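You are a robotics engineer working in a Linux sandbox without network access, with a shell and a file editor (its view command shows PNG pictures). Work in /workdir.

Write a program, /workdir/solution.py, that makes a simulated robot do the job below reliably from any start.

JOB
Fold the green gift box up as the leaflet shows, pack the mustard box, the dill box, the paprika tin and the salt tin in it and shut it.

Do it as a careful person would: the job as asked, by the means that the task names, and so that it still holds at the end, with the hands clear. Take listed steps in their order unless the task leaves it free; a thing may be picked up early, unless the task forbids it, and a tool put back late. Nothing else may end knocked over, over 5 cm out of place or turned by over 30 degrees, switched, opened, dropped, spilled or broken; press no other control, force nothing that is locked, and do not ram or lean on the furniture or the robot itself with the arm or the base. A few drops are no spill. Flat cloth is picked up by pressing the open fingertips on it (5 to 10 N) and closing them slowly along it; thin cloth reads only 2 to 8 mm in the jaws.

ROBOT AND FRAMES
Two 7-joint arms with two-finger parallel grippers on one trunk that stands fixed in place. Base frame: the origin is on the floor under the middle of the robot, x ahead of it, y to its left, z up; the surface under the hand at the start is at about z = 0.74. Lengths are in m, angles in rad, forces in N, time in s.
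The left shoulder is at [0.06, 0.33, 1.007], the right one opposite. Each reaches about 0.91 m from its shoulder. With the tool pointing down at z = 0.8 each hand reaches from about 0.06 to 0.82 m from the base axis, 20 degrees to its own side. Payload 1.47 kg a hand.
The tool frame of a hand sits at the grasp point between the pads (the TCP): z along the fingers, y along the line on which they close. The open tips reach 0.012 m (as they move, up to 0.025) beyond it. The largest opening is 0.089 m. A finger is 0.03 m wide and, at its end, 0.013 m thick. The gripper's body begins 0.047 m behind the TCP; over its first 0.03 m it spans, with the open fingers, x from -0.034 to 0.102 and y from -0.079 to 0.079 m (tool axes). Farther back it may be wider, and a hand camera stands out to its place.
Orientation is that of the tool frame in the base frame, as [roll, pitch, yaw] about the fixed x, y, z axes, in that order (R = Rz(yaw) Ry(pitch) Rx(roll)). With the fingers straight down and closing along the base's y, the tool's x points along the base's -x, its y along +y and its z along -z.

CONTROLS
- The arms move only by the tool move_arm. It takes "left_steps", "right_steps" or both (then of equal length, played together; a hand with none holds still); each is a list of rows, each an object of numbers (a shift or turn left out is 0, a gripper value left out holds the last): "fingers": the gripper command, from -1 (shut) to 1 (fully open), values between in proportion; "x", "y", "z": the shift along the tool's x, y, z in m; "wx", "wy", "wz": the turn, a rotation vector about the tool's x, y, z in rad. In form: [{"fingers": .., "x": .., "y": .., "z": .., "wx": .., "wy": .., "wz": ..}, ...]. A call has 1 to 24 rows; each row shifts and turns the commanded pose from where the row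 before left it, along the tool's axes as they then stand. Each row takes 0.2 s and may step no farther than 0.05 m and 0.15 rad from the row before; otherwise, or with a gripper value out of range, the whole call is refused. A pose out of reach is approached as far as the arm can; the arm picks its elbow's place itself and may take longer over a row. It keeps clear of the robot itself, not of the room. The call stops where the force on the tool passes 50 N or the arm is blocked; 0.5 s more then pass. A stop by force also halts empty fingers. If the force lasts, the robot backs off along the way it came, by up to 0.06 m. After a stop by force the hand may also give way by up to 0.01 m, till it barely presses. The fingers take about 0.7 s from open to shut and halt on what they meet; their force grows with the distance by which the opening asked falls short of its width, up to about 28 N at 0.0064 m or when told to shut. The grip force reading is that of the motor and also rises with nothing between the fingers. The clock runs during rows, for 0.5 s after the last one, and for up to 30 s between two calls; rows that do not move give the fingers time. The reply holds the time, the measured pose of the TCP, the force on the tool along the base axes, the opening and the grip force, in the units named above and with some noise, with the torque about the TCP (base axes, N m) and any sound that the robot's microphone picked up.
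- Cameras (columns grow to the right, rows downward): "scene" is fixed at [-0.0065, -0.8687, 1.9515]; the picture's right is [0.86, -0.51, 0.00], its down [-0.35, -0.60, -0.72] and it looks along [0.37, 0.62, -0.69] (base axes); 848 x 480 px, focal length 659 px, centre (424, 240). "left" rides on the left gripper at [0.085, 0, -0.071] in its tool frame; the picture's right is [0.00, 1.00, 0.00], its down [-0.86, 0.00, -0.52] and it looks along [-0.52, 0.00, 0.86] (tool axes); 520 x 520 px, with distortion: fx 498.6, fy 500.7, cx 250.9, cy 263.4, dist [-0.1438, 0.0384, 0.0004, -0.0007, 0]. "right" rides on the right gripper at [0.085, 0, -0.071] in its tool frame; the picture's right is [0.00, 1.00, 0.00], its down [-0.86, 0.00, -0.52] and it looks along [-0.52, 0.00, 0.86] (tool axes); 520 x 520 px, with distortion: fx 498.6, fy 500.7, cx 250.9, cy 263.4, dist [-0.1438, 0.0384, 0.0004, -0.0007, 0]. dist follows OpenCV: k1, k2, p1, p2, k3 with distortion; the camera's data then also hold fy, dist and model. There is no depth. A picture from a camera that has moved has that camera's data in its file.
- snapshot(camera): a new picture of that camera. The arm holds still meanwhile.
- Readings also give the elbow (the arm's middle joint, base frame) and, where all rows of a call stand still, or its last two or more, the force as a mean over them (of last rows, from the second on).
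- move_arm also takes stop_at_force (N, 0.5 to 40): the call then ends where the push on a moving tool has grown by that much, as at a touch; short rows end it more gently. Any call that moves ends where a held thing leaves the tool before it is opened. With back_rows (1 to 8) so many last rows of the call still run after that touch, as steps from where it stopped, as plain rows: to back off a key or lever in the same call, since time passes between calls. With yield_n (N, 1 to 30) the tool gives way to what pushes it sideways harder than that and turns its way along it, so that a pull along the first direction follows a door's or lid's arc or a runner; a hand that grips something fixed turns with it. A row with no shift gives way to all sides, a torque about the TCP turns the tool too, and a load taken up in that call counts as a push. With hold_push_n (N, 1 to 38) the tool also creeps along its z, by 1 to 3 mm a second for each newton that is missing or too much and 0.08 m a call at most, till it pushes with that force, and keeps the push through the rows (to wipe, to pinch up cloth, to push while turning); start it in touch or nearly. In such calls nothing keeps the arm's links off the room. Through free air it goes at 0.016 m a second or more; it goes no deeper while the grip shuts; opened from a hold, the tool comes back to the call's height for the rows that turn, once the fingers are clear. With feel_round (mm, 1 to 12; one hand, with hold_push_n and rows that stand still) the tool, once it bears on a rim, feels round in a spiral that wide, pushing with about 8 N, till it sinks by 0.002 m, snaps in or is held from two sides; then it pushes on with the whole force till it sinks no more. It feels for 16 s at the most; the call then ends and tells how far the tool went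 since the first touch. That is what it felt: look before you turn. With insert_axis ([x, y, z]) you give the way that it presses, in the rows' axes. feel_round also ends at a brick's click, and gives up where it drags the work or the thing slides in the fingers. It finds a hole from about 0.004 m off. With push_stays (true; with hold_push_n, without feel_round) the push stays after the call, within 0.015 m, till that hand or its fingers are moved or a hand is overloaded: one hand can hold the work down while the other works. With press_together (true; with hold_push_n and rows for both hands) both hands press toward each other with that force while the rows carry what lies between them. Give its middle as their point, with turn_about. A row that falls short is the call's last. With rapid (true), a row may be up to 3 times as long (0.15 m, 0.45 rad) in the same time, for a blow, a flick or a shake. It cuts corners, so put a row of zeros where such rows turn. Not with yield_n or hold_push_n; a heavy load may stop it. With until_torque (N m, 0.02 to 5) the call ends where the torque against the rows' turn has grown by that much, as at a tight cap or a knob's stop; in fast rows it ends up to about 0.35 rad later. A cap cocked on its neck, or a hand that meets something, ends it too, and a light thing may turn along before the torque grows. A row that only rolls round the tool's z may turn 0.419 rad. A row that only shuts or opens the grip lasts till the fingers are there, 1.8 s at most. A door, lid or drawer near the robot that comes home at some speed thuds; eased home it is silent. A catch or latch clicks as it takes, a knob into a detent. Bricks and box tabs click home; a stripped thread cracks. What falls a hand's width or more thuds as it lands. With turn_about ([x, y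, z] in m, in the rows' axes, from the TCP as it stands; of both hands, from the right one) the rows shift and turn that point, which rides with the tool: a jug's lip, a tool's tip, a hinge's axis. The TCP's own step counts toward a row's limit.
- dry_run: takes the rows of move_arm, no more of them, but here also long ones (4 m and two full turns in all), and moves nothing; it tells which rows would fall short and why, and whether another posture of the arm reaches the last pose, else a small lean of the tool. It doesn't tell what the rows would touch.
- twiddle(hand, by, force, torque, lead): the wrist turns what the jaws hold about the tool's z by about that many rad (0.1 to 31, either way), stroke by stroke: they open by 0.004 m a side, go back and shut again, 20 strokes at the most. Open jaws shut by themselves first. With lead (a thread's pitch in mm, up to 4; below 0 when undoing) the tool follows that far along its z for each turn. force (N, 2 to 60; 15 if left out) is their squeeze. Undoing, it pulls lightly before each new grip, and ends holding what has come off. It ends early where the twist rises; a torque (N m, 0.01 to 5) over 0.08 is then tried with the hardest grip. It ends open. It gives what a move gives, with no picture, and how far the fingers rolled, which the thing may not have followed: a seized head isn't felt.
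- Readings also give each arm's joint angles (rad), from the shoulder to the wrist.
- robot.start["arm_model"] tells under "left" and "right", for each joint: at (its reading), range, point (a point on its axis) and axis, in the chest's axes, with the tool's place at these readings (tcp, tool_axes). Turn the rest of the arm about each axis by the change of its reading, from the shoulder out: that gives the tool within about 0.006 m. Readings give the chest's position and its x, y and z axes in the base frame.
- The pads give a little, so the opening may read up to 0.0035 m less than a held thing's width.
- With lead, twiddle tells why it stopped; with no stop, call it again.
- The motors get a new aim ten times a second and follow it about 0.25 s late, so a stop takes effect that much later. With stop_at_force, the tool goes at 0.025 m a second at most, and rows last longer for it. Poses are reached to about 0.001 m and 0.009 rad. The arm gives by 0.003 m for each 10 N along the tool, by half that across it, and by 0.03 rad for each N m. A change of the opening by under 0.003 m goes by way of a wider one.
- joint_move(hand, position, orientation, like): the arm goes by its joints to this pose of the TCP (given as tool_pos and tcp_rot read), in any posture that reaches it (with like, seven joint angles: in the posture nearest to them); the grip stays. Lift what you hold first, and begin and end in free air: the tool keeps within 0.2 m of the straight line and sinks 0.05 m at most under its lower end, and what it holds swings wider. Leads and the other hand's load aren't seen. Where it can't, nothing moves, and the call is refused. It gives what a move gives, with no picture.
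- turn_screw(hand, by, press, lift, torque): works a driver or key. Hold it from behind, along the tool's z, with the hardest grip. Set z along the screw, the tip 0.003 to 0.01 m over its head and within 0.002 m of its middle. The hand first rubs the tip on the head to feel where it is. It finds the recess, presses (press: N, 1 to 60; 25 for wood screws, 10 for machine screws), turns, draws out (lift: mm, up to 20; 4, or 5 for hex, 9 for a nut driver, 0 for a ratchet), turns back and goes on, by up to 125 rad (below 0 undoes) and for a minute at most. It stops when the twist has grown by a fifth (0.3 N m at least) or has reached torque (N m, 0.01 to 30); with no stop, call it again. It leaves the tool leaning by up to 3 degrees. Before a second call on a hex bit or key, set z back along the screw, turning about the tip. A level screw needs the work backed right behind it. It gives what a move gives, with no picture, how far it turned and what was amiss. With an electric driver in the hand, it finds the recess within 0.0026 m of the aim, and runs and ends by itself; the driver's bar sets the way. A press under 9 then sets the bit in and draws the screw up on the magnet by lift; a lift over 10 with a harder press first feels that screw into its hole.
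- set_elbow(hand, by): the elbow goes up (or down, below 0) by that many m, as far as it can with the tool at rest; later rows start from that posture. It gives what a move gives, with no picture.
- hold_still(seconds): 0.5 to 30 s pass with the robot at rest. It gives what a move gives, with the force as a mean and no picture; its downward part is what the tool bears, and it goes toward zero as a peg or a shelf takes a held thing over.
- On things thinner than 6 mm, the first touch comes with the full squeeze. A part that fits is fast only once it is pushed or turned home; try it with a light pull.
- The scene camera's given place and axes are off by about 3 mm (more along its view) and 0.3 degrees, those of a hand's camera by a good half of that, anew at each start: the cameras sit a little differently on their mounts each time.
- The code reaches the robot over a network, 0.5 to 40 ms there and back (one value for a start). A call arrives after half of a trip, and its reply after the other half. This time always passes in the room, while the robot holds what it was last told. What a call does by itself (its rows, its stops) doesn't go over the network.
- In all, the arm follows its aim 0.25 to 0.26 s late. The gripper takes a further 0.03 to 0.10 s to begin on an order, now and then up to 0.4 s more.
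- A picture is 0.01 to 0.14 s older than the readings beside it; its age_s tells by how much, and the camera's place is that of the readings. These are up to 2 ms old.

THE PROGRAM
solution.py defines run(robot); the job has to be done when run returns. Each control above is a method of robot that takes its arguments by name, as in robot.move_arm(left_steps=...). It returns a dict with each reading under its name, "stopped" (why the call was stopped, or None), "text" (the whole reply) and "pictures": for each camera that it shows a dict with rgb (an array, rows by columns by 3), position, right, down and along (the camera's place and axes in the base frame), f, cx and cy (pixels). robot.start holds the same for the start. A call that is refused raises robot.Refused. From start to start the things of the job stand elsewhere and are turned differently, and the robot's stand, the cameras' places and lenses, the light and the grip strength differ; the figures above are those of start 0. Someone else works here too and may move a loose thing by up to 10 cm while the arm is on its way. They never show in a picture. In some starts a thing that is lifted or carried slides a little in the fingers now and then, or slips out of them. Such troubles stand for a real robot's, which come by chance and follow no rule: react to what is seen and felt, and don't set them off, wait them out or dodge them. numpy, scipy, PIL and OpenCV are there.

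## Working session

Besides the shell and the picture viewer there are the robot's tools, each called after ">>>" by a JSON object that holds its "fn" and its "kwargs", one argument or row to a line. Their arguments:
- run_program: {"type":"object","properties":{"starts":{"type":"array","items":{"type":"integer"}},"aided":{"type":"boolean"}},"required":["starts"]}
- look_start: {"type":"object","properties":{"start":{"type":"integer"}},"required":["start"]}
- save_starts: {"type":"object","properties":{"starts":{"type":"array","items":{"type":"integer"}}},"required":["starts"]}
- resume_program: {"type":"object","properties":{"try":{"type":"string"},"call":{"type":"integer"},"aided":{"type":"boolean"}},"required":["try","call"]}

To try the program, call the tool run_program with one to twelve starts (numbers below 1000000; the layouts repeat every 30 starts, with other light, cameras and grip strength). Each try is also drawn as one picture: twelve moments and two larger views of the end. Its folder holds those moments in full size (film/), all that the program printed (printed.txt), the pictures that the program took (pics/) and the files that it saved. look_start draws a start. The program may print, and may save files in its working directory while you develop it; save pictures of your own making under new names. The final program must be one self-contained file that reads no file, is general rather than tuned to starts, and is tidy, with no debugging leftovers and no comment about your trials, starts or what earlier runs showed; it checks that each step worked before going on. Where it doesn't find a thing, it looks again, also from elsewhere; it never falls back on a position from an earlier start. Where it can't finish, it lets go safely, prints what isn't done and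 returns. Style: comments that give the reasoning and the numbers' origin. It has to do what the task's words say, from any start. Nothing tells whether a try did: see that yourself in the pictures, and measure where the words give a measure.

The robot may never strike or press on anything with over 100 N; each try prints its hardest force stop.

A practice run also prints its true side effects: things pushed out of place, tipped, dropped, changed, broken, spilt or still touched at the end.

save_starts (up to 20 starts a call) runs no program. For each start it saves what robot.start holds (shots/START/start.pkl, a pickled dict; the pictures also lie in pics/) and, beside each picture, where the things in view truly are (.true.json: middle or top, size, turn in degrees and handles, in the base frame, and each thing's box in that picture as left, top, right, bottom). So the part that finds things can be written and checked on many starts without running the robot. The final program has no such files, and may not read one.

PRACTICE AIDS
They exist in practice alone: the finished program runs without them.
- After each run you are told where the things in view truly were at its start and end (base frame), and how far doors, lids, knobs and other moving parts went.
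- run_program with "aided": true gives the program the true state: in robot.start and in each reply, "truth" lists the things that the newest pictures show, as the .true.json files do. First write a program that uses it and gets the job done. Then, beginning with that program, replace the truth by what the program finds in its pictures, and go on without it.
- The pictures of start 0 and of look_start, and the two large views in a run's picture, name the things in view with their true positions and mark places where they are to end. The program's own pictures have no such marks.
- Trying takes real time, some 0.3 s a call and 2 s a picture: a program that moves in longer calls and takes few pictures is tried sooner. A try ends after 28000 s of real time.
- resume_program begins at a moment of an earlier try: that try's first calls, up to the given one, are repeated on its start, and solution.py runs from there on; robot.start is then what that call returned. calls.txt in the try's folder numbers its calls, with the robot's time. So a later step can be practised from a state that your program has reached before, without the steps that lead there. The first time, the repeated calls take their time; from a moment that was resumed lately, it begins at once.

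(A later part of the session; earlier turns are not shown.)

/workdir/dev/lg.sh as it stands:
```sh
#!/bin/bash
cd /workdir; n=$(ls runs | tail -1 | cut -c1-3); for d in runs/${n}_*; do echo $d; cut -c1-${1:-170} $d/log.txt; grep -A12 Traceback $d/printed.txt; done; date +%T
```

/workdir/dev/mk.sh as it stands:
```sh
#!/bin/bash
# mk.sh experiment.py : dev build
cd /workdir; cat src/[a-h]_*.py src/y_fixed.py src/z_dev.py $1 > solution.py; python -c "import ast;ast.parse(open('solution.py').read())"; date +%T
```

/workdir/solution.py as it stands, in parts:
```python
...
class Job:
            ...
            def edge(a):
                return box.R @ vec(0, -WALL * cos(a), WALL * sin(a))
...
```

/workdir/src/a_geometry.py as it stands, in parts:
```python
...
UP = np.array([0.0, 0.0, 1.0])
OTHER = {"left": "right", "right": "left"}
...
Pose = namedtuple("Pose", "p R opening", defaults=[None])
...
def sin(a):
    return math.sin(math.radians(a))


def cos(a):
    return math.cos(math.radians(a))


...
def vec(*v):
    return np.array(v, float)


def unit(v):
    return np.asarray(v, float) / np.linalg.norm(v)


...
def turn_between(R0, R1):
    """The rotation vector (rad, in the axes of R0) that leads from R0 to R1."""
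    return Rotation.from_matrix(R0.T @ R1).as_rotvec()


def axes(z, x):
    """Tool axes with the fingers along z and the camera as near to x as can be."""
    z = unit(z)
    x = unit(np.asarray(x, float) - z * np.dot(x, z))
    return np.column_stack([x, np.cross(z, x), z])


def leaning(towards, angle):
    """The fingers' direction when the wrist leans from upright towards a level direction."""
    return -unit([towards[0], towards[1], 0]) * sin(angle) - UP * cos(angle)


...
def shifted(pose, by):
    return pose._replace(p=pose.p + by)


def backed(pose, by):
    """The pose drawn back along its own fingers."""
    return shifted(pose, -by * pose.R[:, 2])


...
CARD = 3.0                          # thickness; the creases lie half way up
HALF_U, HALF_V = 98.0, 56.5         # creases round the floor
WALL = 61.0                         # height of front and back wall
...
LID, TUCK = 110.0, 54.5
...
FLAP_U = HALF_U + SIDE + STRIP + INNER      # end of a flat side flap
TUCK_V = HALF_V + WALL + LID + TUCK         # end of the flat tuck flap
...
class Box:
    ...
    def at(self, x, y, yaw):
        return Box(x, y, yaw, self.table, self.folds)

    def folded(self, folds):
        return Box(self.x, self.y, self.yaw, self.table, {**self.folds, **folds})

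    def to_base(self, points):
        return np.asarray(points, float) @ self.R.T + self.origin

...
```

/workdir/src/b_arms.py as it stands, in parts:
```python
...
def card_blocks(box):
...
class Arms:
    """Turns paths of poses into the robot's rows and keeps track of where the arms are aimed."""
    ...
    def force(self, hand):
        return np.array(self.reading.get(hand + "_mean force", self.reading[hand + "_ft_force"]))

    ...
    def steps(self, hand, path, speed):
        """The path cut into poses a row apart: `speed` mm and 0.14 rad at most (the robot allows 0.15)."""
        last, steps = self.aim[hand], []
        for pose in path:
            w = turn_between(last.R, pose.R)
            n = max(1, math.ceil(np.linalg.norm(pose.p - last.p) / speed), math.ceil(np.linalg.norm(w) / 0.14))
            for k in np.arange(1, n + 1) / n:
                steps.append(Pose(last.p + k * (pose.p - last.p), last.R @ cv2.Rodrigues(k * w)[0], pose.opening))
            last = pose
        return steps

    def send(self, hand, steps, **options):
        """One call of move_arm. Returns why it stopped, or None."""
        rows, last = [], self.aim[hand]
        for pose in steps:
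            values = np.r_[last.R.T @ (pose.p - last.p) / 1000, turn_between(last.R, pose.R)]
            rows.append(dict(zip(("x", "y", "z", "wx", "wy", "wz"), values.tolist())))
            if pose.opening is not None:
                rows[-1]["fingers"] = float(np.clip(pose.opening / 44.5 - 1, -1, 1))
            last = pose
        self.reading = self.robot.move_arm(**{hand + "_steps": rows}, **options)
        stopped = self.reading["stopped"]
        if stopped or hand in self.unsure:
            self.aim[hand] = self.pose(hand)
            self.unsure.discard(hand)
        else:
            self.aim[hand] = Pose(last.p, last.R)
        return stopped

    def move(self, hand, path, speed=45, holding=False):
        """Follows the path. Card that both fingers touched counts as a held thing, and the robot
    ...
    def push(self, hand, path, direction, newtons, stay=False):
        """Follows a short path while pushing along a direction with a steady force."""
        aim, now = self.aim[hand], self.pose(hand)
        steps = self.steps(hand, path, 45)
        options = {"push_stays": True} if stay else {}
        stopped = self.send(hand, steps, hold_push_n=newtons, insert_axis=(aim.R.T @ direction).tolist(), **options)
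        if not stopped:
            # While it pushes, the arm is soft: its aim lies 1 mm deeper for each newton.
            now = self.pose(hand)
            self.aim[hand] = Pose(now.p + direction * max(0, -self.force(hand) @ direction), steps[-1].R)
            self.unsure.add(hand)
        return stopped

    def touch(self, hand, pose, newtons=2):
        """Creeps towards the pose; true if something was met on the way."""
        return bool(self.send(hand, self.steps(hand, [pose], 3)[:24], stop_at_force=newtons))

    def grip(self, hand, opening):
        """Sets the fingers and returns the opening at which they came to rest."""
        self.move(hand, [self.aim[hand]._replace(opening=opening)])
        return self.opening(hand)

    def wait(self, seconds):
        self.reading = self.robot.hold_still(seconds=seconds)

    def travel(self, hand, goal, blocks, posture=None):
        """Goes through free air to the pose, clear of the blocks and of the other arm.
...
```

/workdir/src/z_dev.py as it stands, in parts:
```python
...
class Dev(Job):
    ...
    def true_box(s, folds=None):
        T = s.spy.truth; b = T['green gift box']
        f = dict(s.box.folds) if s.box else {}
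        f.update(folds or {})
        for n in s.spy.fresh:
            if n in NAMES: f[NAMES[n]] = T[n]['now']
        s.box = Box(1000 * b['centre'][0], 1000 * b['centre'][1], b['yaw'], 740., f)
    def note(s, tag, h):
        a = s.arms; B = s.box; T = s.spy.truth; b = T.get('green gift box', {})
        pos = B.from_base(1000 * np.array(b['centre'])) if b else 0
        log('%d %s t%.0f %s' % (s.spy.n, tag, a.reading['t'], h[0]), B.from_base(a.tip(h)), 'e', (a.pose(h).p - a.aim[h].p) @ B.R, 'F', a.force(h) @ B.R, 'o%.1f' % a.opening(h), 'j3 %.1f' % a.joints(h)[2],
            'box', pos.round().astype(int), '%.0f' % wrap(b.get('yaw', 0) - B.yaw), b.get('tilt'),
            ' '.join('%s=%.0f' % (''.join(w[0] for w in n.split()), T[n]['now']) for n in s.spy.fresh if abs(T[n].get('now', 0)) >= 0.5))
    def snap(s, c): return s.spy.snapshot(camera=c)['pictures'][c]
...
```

```bash
cd /workdir && cat dev/hand.py dev/ortho.py dev/mont.py | cut -c1-220
```

```text
import numpy as np, cv2, sys, json, pickle
from scipy.spatial.transform import Rotation as Rot
def tipz(o): return 25-13*(o/89)**2
def hexa(x0,x1,y0,y1,z0,z1,x0b=None,x1b=None,y0b=None,y1b=None):
    # z0 = front face, z1 = back face
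    x0b=x0 if x0b is None else x0b; x1b=x1 if x1b is None else x1b; y0b=y0 if y0b is None else y0b; y1b=y1 if y1b is None else y1b
    return np.array([[x0,y0,z0],[x1,y0,z0],[x1,y1,z0],[x0,y1,z0],[x0b,y0b,z1],[x1b,y0b,z1],[x1b,y1b,z1],[x0b,y1b,z1]],float)
def parts(o):
    t=tipz(o); h=o/2; P={}
    for s,n in ((1,'+'),(-1,'-')):
        m=np.array([1,s,1])
        P['pad'+n]=hexa(-15,15,h,h+7.5,t,t-39)*m
        P['rib'+n]=hexa(-8,8,h+7,h+13,t-6,t-42)*m
        P['fing'+n]=hexa(-13,13,h+3,h+17,t-39,t-60,y1b=h+33)*m
        P['link'+n]=hexa(-14,14,h+3,h+17,t-42,-48,y0b=10,y1b=30)*m
        P['knuck'+n]=hexa(-7,7,62,79,-42,-68,y0b=66,y1b=82)*m
        P['knuck2'+n]=hexa(-7,7,66,82,-68,-92,y0b=40,y1b=52)*m
    P['body']=hexa(-21,21,-48,48,-47,-150,-37,37,-48,48)
    P['box']=hexa(-57,-33,-19,19,-78,-118)
    c=hexa(-14,14,-14,14,0,-28)@Rot.from_rotvec([0,-0.544,0]).as_matrix().T+[85,0,-71]
    P['cam']=c
    P['stalk']=hexa(80,92,-6,6,-86,-120,30,42)
    P['flange']=hexa(-40,40,-40,40,-150,-250)
    return P
EDGES=[(0,1),(1,2),(2,3),(3,0),(4,5),(5,6),(6,7),(7,4),(0,4),(1,5),(2,6),(3,7)]
if __name__=='__main__':
    from ortho import proj
    ims=[]
    for k,n in ((0,3),(1,7),(2,9),(3,12),(4,14)):
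        l=pickle.load(open(f'runs/006_start18/st{k}.pkl','rb')); f=f'runs/006_start18/pics/{n:03d}_right'
        c=json.load(open(f+'.json')); im=cv2.resize(cv2.imread(f+'.png'),None,fx=2,fy=2,interpolation=cv2.INTER_CUBIC)
        im=(255*(im/255.)**0.6).astype(np.uint8)
        R=Rot.from_euler('xyz',l['left_tcp_rot']).as_matrix(); p=np.array(l['left_tool_pos'])
        for nme,V in parts(l['left_opening']*1000).items():
            px=(proj(c,V/1000@R.T+p)*2+0.5)
            for a,b in EDGES: cv2.line(im,tuple(px[a].round().astype(int)),tuple(px[b].round().astype(int)),(0,255,0),1)
        ims.append(im[240:960,200:900])
    cv2.imwrite('dev/m.png',np.vstack([np.hstack(ims[1:3]),np.hstack(ims[3:5])]))
import cv2,numpy as np,json,glob
def proj(c,P):
    R=np.array([c['right'],c['down'],c['along']]); q=(P-np.array(c['position']))@R.T
    x,y=q[...,0]/q[...,2],q[...,1]/q[...,2]
    if 'dist' in c:
        k1,k2,p1,p2,k3=c['dist']; r2=x*x+y*y; a=1+k1*r2+k2*r2*r2+k3*r2**3
        x,y=x*a+2*p1*x*y+p2*(r2+2*x*x), y*a+p1*(r2+2*y*y)+2*p2*x*y
        x=np.where(r2>1.2,1e3,x)
    return np.stack([c['cx']+c['f']*x,c['cy']+c.get('fy',c['f'])*y],-1)
if __name__=='__main__':
    fs=sorted(glob.glob('runs/005_start0/pics/*left.png'))[5:]
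    yaw=np.radians(-97.4); ex=np.array([np.cos(yaw),np.sin(yaw),0]); ey=np.array([-np.sin(yaw),np.cos(yaw),0])
    o=np.array([0.528,0.245,0.743]); s=0.0003
    u=np.arange(-0.24,0.24,s); v=np.arange(0.30,-0.13,-s)
    U,V=np.meshgrid(u,v); P=o+U[...,None]*ex+V[...,None]*ey
    out=np.zeros(U.shape+(3,),np.uint8); best=np.full(U.shape,1e9)
    for f in fs:
        c=json.load(open(f[:-3]+'json')); im=cv2.imread(f); px=proj(c,P).astype(np.float32)
        w=cv2.remap(im,px[...,0],px[...,1],cv2.INTER_CUBIC)
        d=np.hypot(px[...,0]-260,px[...,1]-230)*np.linalg.norm(P-c['position'],axis=-1)
        bad=(px[...,0]<2)|(px[...,0]>517)|(px[...,1]<2)|(px[...,1]>517)|((px[...,1]>335)&(np.abs(px[...,0]-255)>160))
        d[bad]=1e9; m=d<best; out[m]=w[m]; best[m]=d[m]
    out=np.clip(out*1.8,0,255).astype(np.uint8); cv2.imwrite('dev/ortho_raw.png',out)
    for a in range(-240,241,20):
        x=int((a/1000+0.24)/s); cv2.line(out,(x,0),(x,12),(255,255,255)); cv2.putText(out,str(a),(x-12,26),0,0.4,(255,255,255))
    for a in range(-120,301,20):
        y=int((0.30-a/1000)/s); cv2.line(out,(0,y),(12,y),(255,255,255)); cv2.putText(out,str(a),(14,y+4),0,0.4,(255,255,255))
    cv2.imwrite('dev/ortho.png',out)
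import sys,cv2,numpy as np
# usage: mont.py out cols scale files...
out,cols,sc=sys.argv[1],int(sys.argv[2]),float(sys.argv[3])
ims=[]
for f in sys.argv[4:]:
    im=cv2.imread(f); im=cv2.resize(im,None,fx=sc,fy=sc,interpolation=cv2.INTER_CUBIC if sc>1 else cv2.INTER_AREA)
    cv2.putText(im,f.split('/')[-1][:-4],(4,16),0,0.5,(0,255,255),1); ims.append(im)
H=max(i.shape[0] for i in ims);W=max(i.shape[1] for i in ims)
ims=[cv2.copyMakeBorder(i,0,H-i.shape[0],0,W-i.shape[1],0) for i in ims]
while len(ims)%cols: ims.append(np.zeros_like(ims[0]))
cv2.imwrite(out,np.vstack([np.hstack(ims[i:i+cols]) for i in range(0,len(ims),cols)]))
```

```bash
cd /workdir && python - <<'E'
import re
p='src/b_arms.py'; s=open(p).read()
s=s.replace('''        if stopped or hand in self.unsure:
            self.aim[hand] = self.pose(hand)
            self.unsure.discard(hand)
        else:
            self.aim[hand] = Pose(last.p, last.R)
        return stopped
''','''        # Rows count from the robot's own aim, which can't be read. A hand that bears no load shows
        # it to within its scatter of about 1 mm, so such readings are blended in.
        if stopped or hand in self.unsure:
            share = 1.0
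        else:
            share = 0.4 if np.linalg.norm(self.force(hand)) < 1.5 else 0.0
        self.aim[hand] = between_poses(last, self.pose(hand), share)
        self.unsure.discard(hand)
        return stopped
''')
s=s.replace('''            w = turn_between(last.R, pose.R)
            n = max(1, math.ceil(np.linalg.norm(pose.p - last.p) / speed), math.ceil(np.linalg.norm(w) / 0.14))
            for k in np.arange(1, n + 1) / n:
                steps.append(Pose(last.p + k * (pose.p - last.p), last.R @ cv2.Rodrigues(k * w)[0], pose.opening))
            last = pose
''','''            angle = np.linalg.norm(turn_between(last.R, pose.R))
            n = max(1, math.ceil(np.linalg.norm(pose.p - last.p) / speed), math.ceil(angle / 0.14))
            steps += [between_poses(last, pose, k / n)._replace(opening=pose.opening) for k in range(1, n + 1)]
            last = pose
''')
s=s.replace('''        aim, now = self.aim[hand], self.pose(hand)
        steps''','''        aim = self.aim[hand]
        steps''')
open(p,'w').write(s)
p='src/a_geometry.py'; s=open(p).read()
s=s.replace('''def axes(z, x):''','''def between_poses(a, b, share):
    return Pose(a.p + share * (b.p - a.p), a.R @ cv2.Rodrigues(share * turn_between(a.R, b.R))[0])


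def axes(z, x):''')
open(p,'w').write(s)
E
cat > src/d_steps.py <<'E'


# ---------------------------------------------------------------------------
# The steps of the job.
# ---------------------------------------------------------------------------

U, V = vec(1, 0, 0), vec(0, 1, 0)
SET = 0.59          # a crease keeps this share of the angle that it is held at ...
DWELL = 6.0         # ... once it has been held for this many seconds
FACE = 15.0         # half the width of a finger


def on_arc(radius, angle, outside=0.0):
    """(away from the box, up) from a crease, for a point of its flap, `outside` mm off the middle layer."""
    return radius * cos(angle) + outside * sin(angle), CARD / 2 + radius * sin(angle) - outside * cos(angle)


def holder_pose(box, u, v, towards, lean, camera=1):
    """Shut fingers standing on the floor with their lowest edge at (u, v), the wrist leaning away."""
    towards = unit([*towards, 0])
    return box.pose((u, v, CARD), leaning(towards, lean), camera * towards, 0, (camera * FACE, 0))


class Flap:
    """Poses of shut fingers that work on a flap of the floor from outside, with their flat side."""

    def __init__(self, box, outwards, length, along=0.0, camera=1):
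        self.box, self.outwards, self.length, self.camera = box, outwards, length, camera
        self.crease = outwards * [HALF_U, HALF_V, 0] + along * np.cross(UP, outwards)
        self.inwards = box.R @ -outwards

    def finger(self, out, w, lean=0):
        """The fingers' leading edge `out` mm from the crease and w mm above the table."""
        return self.box.pose(self.crease + out * self.outwards + w * UP, leaning(self.outwards, lean),
                             -self.camera * self.outwards, 0, (self.camera * FACE, 0))

    def on(self, radius, angle, lean=0):
        return self.finger(*on_arc(radius, angle, CARD / 2), lean)


def lid_grip(box, wall, lid, camera, opening, u=0):
    """The fingers over the tuck flap and on to the lid, for these slopes of back wall and lid."""
    out, w = on_arc(WALL, wall)
    along = vec(0, cos(lid), sin(lid))
    R = box.R @ axes(-along, camera * U)
    # The gripper's body begins 47 mm behind the TCP; it stays 4 mm off the tuck's edge.
    return Pose(box.to_base(vec(u, HALF_V + out, w) + along * (LID + TUCK - 43)), R, opening)


def wall_grip(box, camera, opening):
    return box.pose((0, -HALF_V, 30), -UP, camera * U, 0)._replace(opening=opening)


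def ear_pose(box, side, end, u, inside, opening):
    """The hand comes from the side, its fingers astride the plane of the front (end -1) or back wall
    (end 1); the inner finger's pad is `inside` mm within that plane."""
    v = end * (HALF_V - inside + opening / 2)
    return box.pose((side * u, v, 22), leaning(side * U, 62), UP, opening)


def roll_pose(box, side, u, w, lean, opening):
    """The fingers astride a side wall, with the edge of the inner finger's pad at (u, w)."""
    across = side * U * cos(lean) - UP * sin(lean)
    return box.pose(vec(side * u, -3, w) + across * opening / 2, leaning(side * U, lean), -V, opening)


def carried(box, places, pose_at):
    """The path of a hand that slides the box through the places (x, y, yaw), and the box after it."""
    path = []
    for place in places:
        start = vec(box.x, box.y, box.yaw)
        n = math.ceil(max(abs(place[2] - start[2]) / 6, np.linalg.norm(place[:2] - start[:2]) / 20, 1))
        path += [pose_at(box.at(*(start + (place - start) * k / n))) for k in range(1, n + 1)]
        box = box.at(*place)
    return path, box


class Job:
    def __init__(self, robot):
        self.arms = Arms(robot)
        self.box = None
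        self.room = []

    def blocks(self):
        return card_blocks(self.box) + self.room

    def fold(self, name, angle):
        self.box = self.box.folded({name: angle})

    def reach(self, hand, pose, back=50, posture=None):
        """Travels to a place behind the pose and comes up to it along the fingers."""
        self.arms.travel(hand, backed(pose, back), self.blocks(), posture)
        self.arms.move(hand, [pose], 25)

    def withdraw(self, hand, by=70):
        self.arms.move(hand, [backed(self.arms.aim[hand], by)])

    def park(self, hand):
        side = 1 if hand == "left" else -1
        self.arms.travel(hand, Pose(vec(400, 400 * side, 1030), axes(-UP, U)), self.blocks())

    def hold_down(self, hand, pose, newtons):
        self.reach(hand, shifted(pose, 2 * UP))
        self.arms.push(hand, [self.arms.aim[hand]] * 8, -UP, newtons, stay=True)
        self.note("held", hand)

    def find_edge(self, hand, flap, newtons):
        """Sets the fingertips on the table beside the flap's 3 mm edge and pushes on that edge."""
        arms = self.arms
        arms.move(hand, [flap.finger(flap.length + 6, 5)], 15)
        arms.touch(hand, flap.finger(flap.length + 6, -6))
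        self.note("table", hand)
        arms.push(hand, [arms.aim[hand]] * 7, flap.inwards, newtons)
        self.note("edge", hand)

    def lift_edge(self, hand, flap, angles, newtons):
        """Takes the edge along its arc by friction, pushing it towards the crease all the while."""
        arms = self.arms

        def spoke(a):
            return flap.length * (UP * sin(a) - flap.inwards * cos(a))

        for a0, a1 in zip(angles, angles[1:]):
            path = [shifted(arms.aim[hand], spoke(a) - spoke(a0)) for a in np.linspace(a0, a1, 5)[1:]]
            arms.push(hand, path, -unit(spoke((a0 + a1) / 2)), newtons)
            self.note("arc", hand)

    def get_under(self, hand, flap, newtons):
        """Lifts a long flap's edge by friction while the fingers lean back, till they slide under it."""
        arms, last = self.arms, flap.finger(flap.length, 0)
        for way in (((6, 0), (12, 6), (18, 12)), ((23, 20), (28, 28), (30, 36))):
            poses = [flap.finger(math.sqrt(flap.length ** 2 - w ** 2), w, lean) for w, lean in way]
            arms.push(hand, [shifted(pose, arms.aim[hand].p - last.p) for pose in poses], flap.inwards, newtons)
            last = poses[-1]
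            self.note("lift", hand)
        arms.move(hand, [flap.finger(flap.length - 12, 30, 45), flap.finger(flap.length - 28, 30, 55)], 6)
        self.note("under", hand)

    def raise_front(self, worker, along, camera, holder, holding):
        arms = self.arms
        flap = Flap(self.box, -V, WALL, along, camera)
        self.reach(worker, flap.finger(WALL + 6, 12))
        self.hold_down(holder, holding, 30)
        self.find_edge(worker, flap, 12)
        self.lift_edge(worker, flap, (0, 12, 28), 12)
        arms.move(worker, [flap.finger(WALL + 3, 24), flap.finger(WALL + 4, 2)], 10)
        arms.push(worker, [arms.aim[worker]] * 5, flap.inwards, 8)
        self.note("edge2", worker)
        self.lift_edge(worker, flap, (14, 30, 46), 8)
        arms.move(worker, [flap.finger(25, 36), flap.finger(0, 46)], 8)
        self.note("90", worker)
        arms.move(worker, [flap.on(50, a) for a in (105, 120, 135)], 8)
        self.note("135", worker)
        arms.move(worker, [flap.finger(-52, 38), flap.finger(-62, 32)], 6)
        arms.wait(DWELL)
        self.note("149", worker)
        arms.move(worker, [flap.finger(*place) for place in ((-50, 45), (-25, 54), (15, 54), (25, 110))], 15)
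        self.fold("front", 87)
        self.note("rest", worker)

    def carry(self, hand, camera, places):
        arms = self.arms
        self.reach(hand, wall_grip(self.box, camera, 45), 60)
        self.note("grip %.1f" % arms.grip(hand, 0), hand)
        path, self.box = carried(self.box, places, lambda box: wall_grip(box, camera, 0))
        arms.move(hand, path, holding=True)
        arms.grip(hand, 45)
        self.withdraw(hand)
        self.note("carried", hand)

    def raise_back(self):
        arms, box = self.arms, self.box
        flap = Flap(box, V, TUCK_V - HALF_V)
        self.reach("left", flap.finger(flap.length + 6, 12))
        self.hold_down("right", holder_pose(box, 0, 0, (0, -1), 15), 20)
        self.find_edge("left", flap, 4)
        self.get_under("left", flap, 4)
        arms.move("left", [flap.on(195, a, 55) for a in range(15, 106, 10)], 25)
        self.note("top", "left")
        arms.move("left", [flap.on(200, a, 55) for a in (90, 75, 60, 50, 40)] + [flap.on(260, 40, 55)], 35)
        self.fold("back", 50)
        self.note("rest", "left")
        self.withdraw("right", 100)
        self.park("right")

    def crease_back(self, camera, places):
        arms, box = self.arms, self.box
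        slope = box.folds["back"]
        self.reach("left", lid_grip(box, slope, slope, camera, 70), 70)
        self.note("grip %.1f" % arms.grip("left", 0), "left")
        arms.move("left", [lid_grip(box, a, a, camera, 0) for a in (65, 78, 90)], 20, holding=True)
        self.note("upright", "left")
        path, box = carried(box, places, lambda box: lid_grip(box, 90, 90, camera, 0))
        arms.move("left", path, holding=True)
        self.box = box
        self.note("carried", "left")
        for way in (((102, 108), (115, 125), (125, 132)), ((135, 120), (142, 105), (149, 92))):
            arms.move("left", [lid_grip(box, wall, lid, camera, 0) for wall, lid in way], 15, holding=True)
            self.note("walk", "left")
        goal = lid_grip(box, 149, 92, camera, 0)
        for _ in range(3):
            short = arms.pose("left").p[2] - goal.p[2]
            if short > 1 and arms.force("left")[2] < 22:
                arms.move("left", [shifted(arms.aim["left"], -UP * min(1.3 * short, 6))], holding=True)
                self.note("deeper", "left")
        arms.wait(DWELL)
        self.note("top", "left")
        way = ((140, 92), (128, 90), (115, 85), (100, 80), (88, 75))
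        arms.move("left", [lid_grip(box, wall, lid, camera, 0) for wall, lid in way], 15, holding=True)
        self.note("back", "left")
        arms.grip("left", 89)
        self.withdraw("left")
        self.box = box.folded({"back": 87, "lid": -28})
        self.note("rest", "left")

    def hold_floor(self, side):
        """Holds the box down from the half of the floor that is farther from this side."""
        hand = "left" if side > 0 else "right"
        self.hold_down(hand, holder_pose(self.box, -50 * side, -12, (-side, -1), 20), 20)

    def fold_ears(self, side):
        arms, hand = self.arms, "right" if side > 0 else "left"
        for end, wall in ((-1, "front"), (1, "back")):
            def pose(u, inside, opening=38):
                return ear_pose(self.box, side, end, u, inside, opening)

            if end < 0:
                self.reach(hand, pose(138, -24), 35)
            else:
                arms.move(hand, [backed(pose(138, -24), 35), pose(138, -24)], 30)
            arms.move(hand, [pose(138, 10), pose(128, 24), pose(112, 30)], 8)
            self.note("ear 75", hand)
            arms.move(hand, [pose(95, 30), pose(70, 28), pose(70, 23, 29), pose(70, 17.5, 19)], 8)
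            arms.wait(2.5)
            self.note("ear 153", hand)
            arms.move(hand, [pose(70, 28), backed(pose(70, 28), 60), backed(pose(138, 28), 35)], 20)
            self.fold((wall + " ear", side), 85)
            self.note("ear rest", hand)

    def raise_side(self, side):
        arms, hand = self.arms, "right" if side > 0 else "left"
        flap = Flap(self.box, side * U, FLAP_U - HALF_U)
        self.reach(hand, flap.finger(flap.length + 8, 12))
        self.find_edge(hand, flap, 4)
        self.get_under(hand, flap, 4)
        arms.move(hand, [flap.on(100, a, 55) for a in (25, 38, 50, 62, 74, 85, 94)], 12)
        self.note("top", hand)
        arms.move(hand, [flap.on(100, a, 55) for a in (75, 55, 38)] + [flap.on(160, 38, 55)], 25)
        self.fold(("outer", side), 50)
        self.note("rest", hand)

    def roll_side(self, side):
        arms, hand = self.arms, "right" if side > 0 else "left"

        def pose(u, w, lean=20, opening=56):
            return roll_pose(self.box, side, u, w, lean, opening)

        self.reach(hand, pose(215, 78), 60)
        for way in ([pose(160, 85), pose(108, 88)], [pose(75, 92), pose(58, 78), pose(53, 62)],
                    [pose(53, 45), pose(50, 32, 10), pose(48, 24, 0)],
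                    [pose(101.5 - opening, w, 0, opening) for opening, w in ((46, 21), (38, 18), (30, 15), (22, 15), (15, 15))]):
            arms.move(hand, way, 10)
            self.note("roll", hand); self.snap(OTHER[hand])
        arms.move(hand, [pose(94.6, 15, 0, 0)] * 4)
        self.note("pinch", hand); self.snap(OTHER[hand])
        arms.grip(hand, 50)
        self.withdraw(hand, 100)
        self.box = self.box.folded({("outer", side): 90, ("strip", side): 90, ("inner", side): 90})
        self.note("rolled", hand); self.snap(hand)
E
cat > dev/x2.py <<'E'
def experiment(j):
    j.true_box()
    j.raise_front('right', 40, -1, 'left', holder_pose(j.box, -40, 35, (-0.5, 1), 25))
    j.withdraw('left', 100); j.park('left'); j.true_box()
    j.carry('right', 1, [vec(530, 120, 0)]); j.true_box()
    j.raise_back(); j.true_box()
    j.crease_back(1, [vec(530, 260, 0), vec(530, 260, -90)]); j.snap('scene'); j.true_box()
    j.hold_floor(-1); j.fold_ears(-1); j.snap('right'); j.withdraw('right', 100); j.park('right'); j.true_box()
    j.hold_floor(1); j.fold_ears(1); j.snap('left')
    j.raise_side(1); j.roll_side(1)
E
dev/mk.sh dev/x2.py; python dev/fake.py 16
```

```text
11:16:46
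  jump right [ 0.4 -0.2  1.1] [-1.1  0.2  0.8 -0.   0.4 -0.1 -0.3]
  jump left [0.5 0.1 0.8] [ 0.1  0.1  0.  -0.1  0.6 -0.  -0.5]
  jump left [0.5 0.1 0.8] [-0.  -0.2 -0.   0.2 -0.6  0.   0.6]
  jump left [0.5 0.2 0.8] [-0.1 -0.2  0.   0.1 -0.6  0.1  0.5]
  jump left [0.5 0.3 0.9] [-0.1  0.  -0.  -0.1 -0.8 -0.   0.7]
  jump left [0.5 0.3 0.9] [ 0.1  0.  -0.  -0.  -0.6  0.1  0.6]
  jump left [0.5 0.3 0.9] [-0.1 -0.   0.   0.1  0.9 -0.  -1. ]
  jump left [0.5 0.3 0.9] [ 0.1 -0.  -0.   0.   0.8  0.1 -0.7]
  UNREACHABLE right [0.5 0.2 0.9] [ 0.8  0.7  0.1  1.6 -0.1  0.5 -3. ]
  UNREACHABLE right [0.5 0.  0.8] [ 0.5  0.3  0.   2.   0.5  0.7 -3. ]
  UNREACHABLE right [0.5 0.  0.8] [ 0.5  0.3  0.   2.   0.5  0.7 -3. ]
t 252.89999999999566
```

```bash
cd /workdir && sed -i 's/vec(530, 260, -90)/vec(530, 260, -110)/' dev/x2.py && dev/mk.sh dev/x2.py; python dev/fake.py 16 | grep -v "jump left"
```

```text
11:17:21
  jump right [ 0.4 -0.2  1.1] [-1.1  0.2  0.8 -0.   0.4 -0.1 -0.3]
  UNREACHABLE left [0.5 0.3 0.9] [ 0.2 -0.2 -0.   2.7  1.   0.1 -2.6]
  UNREACHABLE left [0.5 0.3 0.9] [ 0.2 -0.2 -0.   2.7  1.   0.1 -2.6]
  UNREACHABLE left [0.6 0.4 0.8] [-0.5  1.3  0.   0.7  0.7  2.  -2.4]
  UNREACHABLE left [0.7 0.4 0.8] [-0.5  1.3  0.   0.7  0.7  2.  -2.4]
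  UNREACHABLE left [0.7 0.4 0.8] [-0.5  1.3  0.   0.7  0.7  2.  -2.4]
  UNREACHABLE left [0.7 0.4 0.8] [-0.5  1.3  0.   0.7  0.7  2.  -2.4]
  UNREACHABLE left [0.7 0.4 0.8] [-0.5  1.3  0.   0.7  0.7  2.  -2.4]
  UNREACHABLE left [0.7 0.4 0.8] [-0.5  1.3  0.   0.7  0.7  2.  -2.4]
  UNREACHABLE left [0.7 0.4 0.8] [-0.5  1.3  0.   0.7  0.7  2.  -2.4]
  UNREACHABLE left [0.7 0.4 0.8] [-0.5  1.3  0.   0.7  0.7  2.  -2.4]
  UNREACHABLE left [0.7 0.4 0.8] [-0.5  1.3  0.   0.7  0.7  2.  -2.4]
  UNREACHABLE left [0.6 0.4 0.8] [-0.5  1.3  0.   0.7  0.7  2.  -2.4]
  UNREACHABLE left [0.6 0.4 0.8] [-0.5  1.3  0.   0.7  0.7  2.  -2.4]
  UNREACHABLE left [0.6 0.4 0.8] [-0.4  1.3  0.   0.7  0.8  1.9 -2.4]
  UNREACHABLE left [0.6 0.4 0.8] [-0.4  1.3  0.   0.7  0.8  1.9 -2.4]
FAILED no free way for the left hand to [531. 321. 820.]
t 179.69999999999868
```

```bash
cd /workdir && sed -i 's/vec(530, 260, -110)/vec(530, 260, -90)/' dev/x2.py && python - <<'E'
p='src/d_steps.py'; s=open(p).read()
s=s.replace("vec(side * u, -3, w) + across * opening / 2, leaning(side * U, lean), -V, opening)","vec(side * u, -22, w) + across * opening / 2, leaning(side * U, lean), V, opening)")
s=s.replace("holder_pose(self.box, -50 * side, -12, (-side, -1), 20), 20)","holder_pose(self.box, -50 * side, -12, (-side, -1), 20, -1), 20)")
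open(p,'w').write(s)
E
dev/mk.sh dev/x2.py; python dev/fake.py 16 | grep -v "jump left"
```

```text
11:18:00
  jump right [ 0.4 -0.2  1.1] [-1.1  0.2  0.8 -0.   0.4 -0.1 -0.3]
t 235.19999999999658
```

>>> {"fn": "run_program", "kwargs": {
  "starts": [16],
  "aided": true
}}

```text
start 16: the program ran to its end; ended at 110 s after 48 calls; force stops 1, the hardest at 76 N; side effects: none; picture: runs/016_start16/film.png
truly, at the start (base frame, m): green gift box middle [0.526, 0.138, 0.741], turned 35.0 degrees; mustard box middle [0.627, -0.094, 0.753], turned -41.0 degrees; green gift box inside top [0.524, 0.141, 0.743], turned 35.0 degrees; dill box middle [0.66, -0.232, 0.753], turned -41.0 degrees; paprika tin middle [0.713, -0.178, 0.753], turned -50.0 degrees; salt tin middle [0.574, -0.148, 0.753], turned -50.0 degrees; green gift box left back ear middle [0.379, 0.138, 0.741], turned to 0.0 degrees (shut 90.0, open 0.0); green gift box back wall middle [0.476, 0.209, 0.741], turned to -0.0 degrees (shut 90.0, open 0.0); green gift box left outer wall middle [0.421, 0.063, 0.741], turned to -0.0 degrees (shut 90.0, open 0.0); green gift box left lid wing middle [0.337, 0.216, 0.741], turned to -0.0 degrees (shut 90.0, open 0.0); green gift box lid middle [0.426, 0.279, 0.741], turned to -0.0 degrees (shut 90.0, open 0.0); green gift box left wall top middle [0.393, 0.044, 0.741], turned to -0.0 degrees (shut 90.0, open 0.0); green gift box left inner wall middle [0.366, 0.024, 0.741], turned to -0.0 degrees (shut 90.0, open 0.0); green gift box left front ear middle [0.478, -0.001, 0.741], turned to -0.0 degrees (shut 90.0, open 0.0); green gift box front wall middle [0.576, 0.067, 0.741], turned to 0.0 degrees (shut 90.0, open 0.0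); green gift box right back ear middle [0.574, 0.277, 0.741], turned to 0.0 degrees (shut 90.0, open 0.0)
truly, at the end (base frame, m): green gift box middle [0.526, 0.093, 0.742], turned 22.0 degrees; mustard box middle [0.627, -0.094, 0.753], turned -41.0 degrees; green gift box inside top [0.525, 0.096, 0.743], turned 22.0 degrees; dill box middle [0.66, -0.232, 0.753], turned -41.0 degrees; paprika tin middle [0.713, -0.178, 0.753], turned -50.0 degrees; salt tin middle [0.574, -0.148, 0.753], turned -50.0 degrees; green gift box tuck flap middle [0.433, 0.329, 0.742], turned to -0.3 degrees (shut 90.0, open 0.0); green gift box lid middle [0.463, 0.253, 0.742], turned to -0.0 degrees (shut 90.0, open 0.0); green gift box right lid wing middle [0.564, 0.294, 0.742], turned to -0.0 degrees (shut 90.0, open 0.0); green gift box left lid wing middle [0.361, 0.214, 0.742], turned to -0.0 degrees (shut 90.0, open 0.0); green gift box back wall middle [0.494, 0.174, 0.742], turned to 0.1 degrees (shut 90.0, open 0.0); green gift box right back ear middle [0.606, 0.216, 0.742], turned to 0.0 degrees (shut 90.0, open 0.0); green gift box left back ear middle [0.383, 0.128, 0.742], turned to 0.0 degrees (shut 90.0, open 0.0); green gift box right outer wall middle [0.646, 0.14, 0.742], turned to 0.1 degrees (shut 90.0, open 0.0); green gift box left outer wall middle [0.406, 0.045, 0.742], turned to 0.7 degrees (shut 90.0, open 0.0); green gift box right wall top middle [0.678, 0.152, 0.742], turned to 0.0 degrees (shut 90.0, open 0.0)
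truly, parts that move: green gift box left back ear turns from 90 (shut) to 0 (open) degrees: 0 at the start, 0 to 0 on the way, 0 at the end; green gift box back wall turns from 90 (shut) to 0 (open) degrees: -0 at the start, -0.9 to 3.3 on the way, 0.1 at the end; green gift box left outer wall turns from 90 (shut) to 0 (open) degrees: -0 at the start, -0 to 0.8 on the way, 0.7 at the end; green gift box left lid wing turns from 90 (shut) to 0 (open) degrees: -0 at the start, -0 to -0 on the way, -0 at the end; green gift box lid turns from 90 (shut) to 0 (open) degrees: -0 at the start, -0.1 to 6.6 on the way, -0 at the end; green gift box left wall top turns from 90 (shut) to 0 (open) degrees: -0 at the start, -0 to -0 on the way, -0 at the end; green gift box left inner wall turns from 90 (shut) to 0 (open) degrees: -0 at the start, -0 to -0 on the way, -0 at the end; green gift box left front ear turns from 90 (shut) to 0 (open) degrees: -0 at the start, -14.6 to -0 on the way, -0.8 at the end
```

```bash
cd /workdir && dev/lg.sh 200
```

```text
runs/016_start16
8 held t29 l [-32.8  20.8   8.4] e [ 0.   0.  24.3] F [-5.1  8.  24.3] o0.0 j3 0.2 box [ 0 -1  1] 0 0 
10 table t31 r [  39.6 -137.5   -0. ] e [0. 0. 0.] F [ 0.7 -0.2  1.1] o0.1 j3 -0.6 box [ 0 -1  1] 0 0 
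11 edge t33 r [  39.2 -133.     0.1] e [-0.  -7.9  0. ] F [ 0.2 -7.9  1.4] o0.1 j3 -0.6 box [ 0 -1  1] 0 0 
12 arc t34 r [  39.9 -131.7   10.8] e [  0.  -11.2   1.2] F [  2.7 -11.5  -2.2] o0.1 j3 -0.6 box [ 1 -1  1] 1 0 fw=10
13 arc t36 r [  40.2 -125.2   29.1] e [ -0. -11.   4.] F [  1.5 -11.9   1.3] o0.1 j3 -0.6 box [ 1 -1  1] 1 0 fw=28
15 edge2 t39 r [  39.5 -132.2    4.6] e [-0.  -4.8  0. ] F [ 0.6 -4.8  0.4] o0.1 j3 -0.6 box [ 1 -1  1] 1 0 fw=8
16 arc t40 r [  39.4 -127.7   20.8] e [ 0.  -8.1  3.3] F [ 2.1 -9.3  0.3] o0.1 j3 -0.6 box [ 1 -1  1] 1 0 fw=24
17 arc t41 r [  39.3 -119.4   35.6] e [ 0.  -8.5  6.6] F [ -0.7 -11.2   3.1] o0.1 j3 -0.6 box [ 1 -1  1] 1 0 fw=40
18 90 t43 r [ 39.8 -71.9  49.2] e [0. 0. 0.] F [ 1.5 -4.3 -1.7] o0.1 j3 -0.6 box [2 0 1] 1 0 fw=91
19 135 t45 r [ 39.1 -36.9  39.7] e [-0.9  0.3  1.8] F [-1.2 -3.7  0.5] o0.1 j3 -0.6 box [2 0 1] 1 0 fw=133
21 149 t53 r [41.6 -8.7 39.6] e [1.5 0.7 7.6] F [-0.3 -2.5  6.7] o0.1 j3 -0.6 box [2 0 1] 1 0 fw=142 rfe=-15 lfe=-15
22 rest t56 r [ 40.2 -94.6 110.9] e [0.2 1.  0.5] F [-0.   0.3 -0.9] o0.1 j3 -0.6 box [2 0 1] 1 0 fw=67 lfe=-1 rfe=-1
28 grip 0.0 t70 r [  1.  -57.3  32.1] e [ 0.9 -0.8  2.1] F [ 0.1 -0.9  2.3] o0.0 j3 -0.3 box [ 2 30  5] 2 4 fw=41 lfe=-1 rfe=-1 bw=-1
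31 carried t74 r [  1.  -57.4 101. ] e [ 0.5 -0.5  0.1] F [ 0.1 -0.6 -0.6] o45.2 j3 -0.5 box [-14 -15   2] 21 0 fw=64 lfe=-1 rfe=-1
36 held t85 r [ 1.6 16.1  6.1] e [ 0.   0.  16.7] F [-6.3 -2.2 16.7] o0.0 j3 -0.5 box [1 1 1] 0 0 fw=64 lfe=-1 rfe=-1
38 table t87 l [ -0.9 303.6   0.1] e [0. 0. 0.] F [ 0.4  0.6 -0.1] o0.0 j3 -0.1 box [1 1 1] 0 0 fw=64 lfe=-1 rfe=-1
39 edge t89 l [ -0.  297.5   0.3] e [-0.   2.5  0. ] F [0.1 2.5 1.1] o0.0 j3 -0.0 box [1 1 1] 0 0 fw=64 lfe=-1 rfe=-1
40 lift t90 l [ -0.3 295.5  14.6] e [-0.   6.2  0. ] F [0.  6.2 0.5] o0.0 j3 -0.0 box [2 0 1] 0 0 fw=64 bw=2 l=3 lfe=-1 rfe=-1
41 lift t91 l [  0.5 289.6  22.6] e [0.  6.5 0. ] F [-2.3  6.5  0.5] o0.0 j3 -0.1 box [ 3 -2  1] 0 0 tf=2 fw=64 bw=3 l=5 lfe=-1 rfe=-1
42 under t93 l [  3.1 274.5  18.9] e [0. 0. 0.] F [-0.6 12.7  1.2] o0.0 j3 -0.2 box [  5 -13   1] 0 0 tf=6 bw=1 fw=64 low=0 l=7 lfe=-1 rfe=-1
43 top t97 l [ -4.3  24.1 180.2] e [-2.4  4.9  1.3] F [-0.2 -0.2  0.5] o0.0 j3 0.2 box [  6 -15   1] 1 0 fw=64 low=1 lfe=-1 rfe=-1
44 rest t100 l [ -0.  270.2 155.4] e [0.1 2.9 0.2] F [ 0.6  0.3 -0.3] o0.0 j3 -0.2 box [  6 -15   1] 1 0 fw=64 low=1 lfe=-1 rfe=-1
FAILED the left hand was stopped in row 17 (left hand): the force on the tool passed its limit at 76 N (the readings are from after the stop); the commanded pose is now the measured one
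11:22:33
```

```bash
cd /workdir && ls runs/016_start16/film; cat runs/016_start16/calls.txt | sed -n 17,30p; for r in runs/013* runs/014*; do echo $r; cut -c1-200 $r/log.txt | grep -E "top|rest|later" | cut -c1-175 | head -14; done 2>/dev/null | head -50
```

```text
00_0s.png
01_17s.png
02_22s.png
03_34s.png
04_46s.png
05_53s.png
06_68s.png
07_74s.png
08_85s.png
09_97s.png
10_106s.png
11_110s.png
17 41.4 s move_arm
18 43.1 s move_arm
19 44.8 s move_arm
20 46.3 s move_arm
21 52.8 s hold_still
22 56.3 s move_arm
23 57.6 s move_arm
24 63.0 s move_arm
25 64.2 s move_arm
26 68.3 s move_arm
27 69.4 s move_arm
28 70.5 s move_arm
29 72.4 s move_arm
30 73.5 s move_arm
runs/013_start16
  rest t29.2 r tip [  -1.5 -117.9   20. ] e [-1.6  9.1 -6.5] F [-1.   0.2 -0.4] o29.5 [0.527, 0.138, 0.741] 35.0 0 fw=52 
top110 t32.2 r tip [ -0.3 -47.2  35.3] e [-0.4  5.9 -5.1] F [ 0.3 -3.9 -0.3] o29.5 [0.527, 0.138, 0.741] 35.0 0 fw=119 
  rest t34.3 r tip [   0.3 -118.    22.3] e [ 0.2  9.1 -4.2] F [-0.4  0.3  0.2] o29.5 [0.527, 0.138, 0.741] 35.0 0 fw=63 
top130 t37.5 r tip [  1.2 -32.5  30.8] e [ 1.1  5.2 -1.4] F [-0.4 -4.7  1.1] o29.6 [0.527, 0.138, 0.741] 35.0 0 fw=135 rfe=-2 lfe=-2 
  rest t39.3 r tip [   0.5 -117.4   23.4] e [ 0.4  9.7 -3.1] F [ 0.7 -0.5  0. ] o29.6 [0.527, 0.138, 0.741] 35.0 0 fw=73 lfe=-1 rfe=-1 
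top145 t42.7 r tip [  0.3 -27.6  23.6] e [0.2 1.1 0.8] F [ -3.9 -11.    8.2] o30.6 [0.527, 0.138, 0.741] 35.0 0 fw=145 lfe=-24 rfe=-24 
  rest t44.7 r tip [  -1.  -115.5   21.9] e [-1.  11.5 -4.6] F [-0.6  0.3  0.5] o29.5 [0.527, 0.138, 0.741] 35.0 0 fw=81 lfe=-8 rfe=-8 
top160 t48.3 r tip [  0.9 -26.7  21.9] e [ 0.8 -4.  10.5] F [-13.3 -16.4  23.7] o33.0 [0.527, 0.138, 0.741] 35.0 0 fw=148 lfe=-29 rfe=-29 
  rest t49.4 r tip [  0.7 -30.   29.6] e [0. 0. 0.] F [-0.8 -2.7  1.5] o29.7 [0.527, 0.138, 0.741] 35.0 0 fw=138 lfe=-13 rfe=-13 stopped in row 4 (right hand): the held thing 
top172 t53.9 r tip [  0.2 -26.3  17.4] e [ 0.3 -6.5 16.2] F [-16.  -12.7  31.5] o32.3 [0.527, 0.138, 0.741] 35.0 0 fw=159 lfe=-71 rfe=-71 
  rest t55.2 r tip [ -1.6 -30.2  29.6] e [0. 0. 0.] F [-0.5 -0.9  1.9] o29.5 [0.527, 0.138, 0.741] 35.0 0 fw=138 lfe=-33 rfe=-33 stopped in row 4 (right hand): the held thing 
runs/013_start46
  rest t29.8 r tip [   0.5 -119.6   23. ] e [ 0.6  7.5 -3.5] F [ 0.4 -0.1 -0.1] o29.1 [0.526, 0.138, 0.741] 35.0 0 fw=53 
top130 t33.0 r tip [  0.9 -32.8  29. ] e [ 0.9  4.8 -3.2] F [-0.6 -5.4  1.9] o29.1 [0.526, 0.138, 0.741] 35.0 0 fw=136 rfe=-4 lfe=-4 
  rest t35.5 r tip [  -0.1 -117.5   20.4] e [-0.1  9.6 -6.1] F [-0.7 -0.1 -0.1] o29.1 [0.527, 0.138, 0.741] 35.0 0 fw=73 lfe=-1 rfe=-1 
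top130 t47.7 r tip [  2.5 -31.6  30. ] e [ 2.4  6.1 -2.3] F [-0.6 -4.9  1.9] o29.4 [0.527, 0.138, 0.741] 35.0 0 fw=137 rfe=-4 lfe=-4 
  rest t49.5 r tip [   1.7 -119.4   22. ] e [ 1.7  7.7 -4.5] F [-0.1  0.2 -0.3] o29.4 [0.527, 0.138, 0.741] 35.0 0 fw=81 rfe=-1 lfe=-1 
top130 t52.8 r tip [  0.2 -32.4  29.7] e [ 0.1  5.2 -2.6] F [-0.8 -4.6  2. ] o29.4 [0.527, 0.138, 0.741] 35.0 0 fw=136 lfe=-4 rfe=-4 
  rest t54.6 r tip [   1.8 -120.5   21.2] e [ 1.8  6.6 -5.3] F [ 0.3 -0.3 -0.3] o29.4 [0.527, 0.138, 0.741] 35.0 0 fw=81 rfe=-1 lfe=-1 
later t65.1 r tip [   1.9 -119.6   21.5] e [ 1.9  7.4 -5. ] F [ 0.  -0.1 -0. ] o29.4 [0.527, 0.138, 0.741] 35.0 0 fw=81 rfe=-1 lfe=-1 
runs/013_start76
runs/014_start16
top115 hold 1 (4) t32.5 r tip [  1.  -49.9  38.9] e [ 0.9 -0.8  0.1] F [-0.2 -3.2  1.3] o29.6 [0.527, 0.138, 0.741] 35.0 0 fw=114 
  rest t34.7 r tip [   0.3 -126.1   25.6] e [ 0.3  1.2 -0.7] F [ 0.1  0.3 -0.1] o29.6 [0.527, 0.138, 0.741] 35.0 0 fw=60 
top115 hold 4 (10) t40.7 r tip [  1.2 -49.7  38.8] e [ 1.1 -0.6  0. ] F [-0.6 -3.5 -0.6] o29.5 [0.527, 0.138, 0.741] 35.0 0 fw=114 
  rest t42.4 r tip [   2.2 -127.    26.6] e [2.2 0.3 0.2] F [-1.1 -1.2 -0.4] o29.5 [0.527, 0.138, 0.741] 35.0 0 fw=66 
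top115 hold 10 (20) t54.5 r tip [  0.6 -49.7  38.7] e [ 0.6 -0.6 -0.1] F [ 1.1 -3.   0. ] o29.5 [0.527, 0.138, 0.741] 35.0 0 fw=114 
  rest t56.1 r tip [   2.  -126.3   26.4] e [1.9 1.  0.1] F [ 0.2 -0.1 -0.5] o29.5 [0.527, 0.138, 0.741] 35.0 0 fw=67 
top115 hold 30 (58) t88.2 r tip [ -0.  -49.1  38.7] e [-0.1  0.  -0.1] F [ 1.1 -3.3 -0.4] o29.5 [0.527, 0.138, 0.741] 35.0 0 fw=116 
  rest t89.8 r tip [   1.1 -126.2   26.9] e [1.1 1.  0.5] F [ 0.4  0.4 -0.1] o29.5 [0.527, 0.138, 0.741] 35.0 0 fw=68 
top115 hold 30 (57) t121.8 r tip [  0.3 -48.9  39.8] e [0.2 0.2 1. ] F [ 1.  -2.6  1. ] o29.5 [0.527, 0.138, 0.741] 35.0 0 fw=115 
  rest t123.4 r tip [   0.1 -125.9   25.4] e [ 0.   1.4 -0.9] F [ 0.2  0.6 -0.9] o29.5 [0.527, 0.138, 0.741] 35.0 0 fw=68 
```

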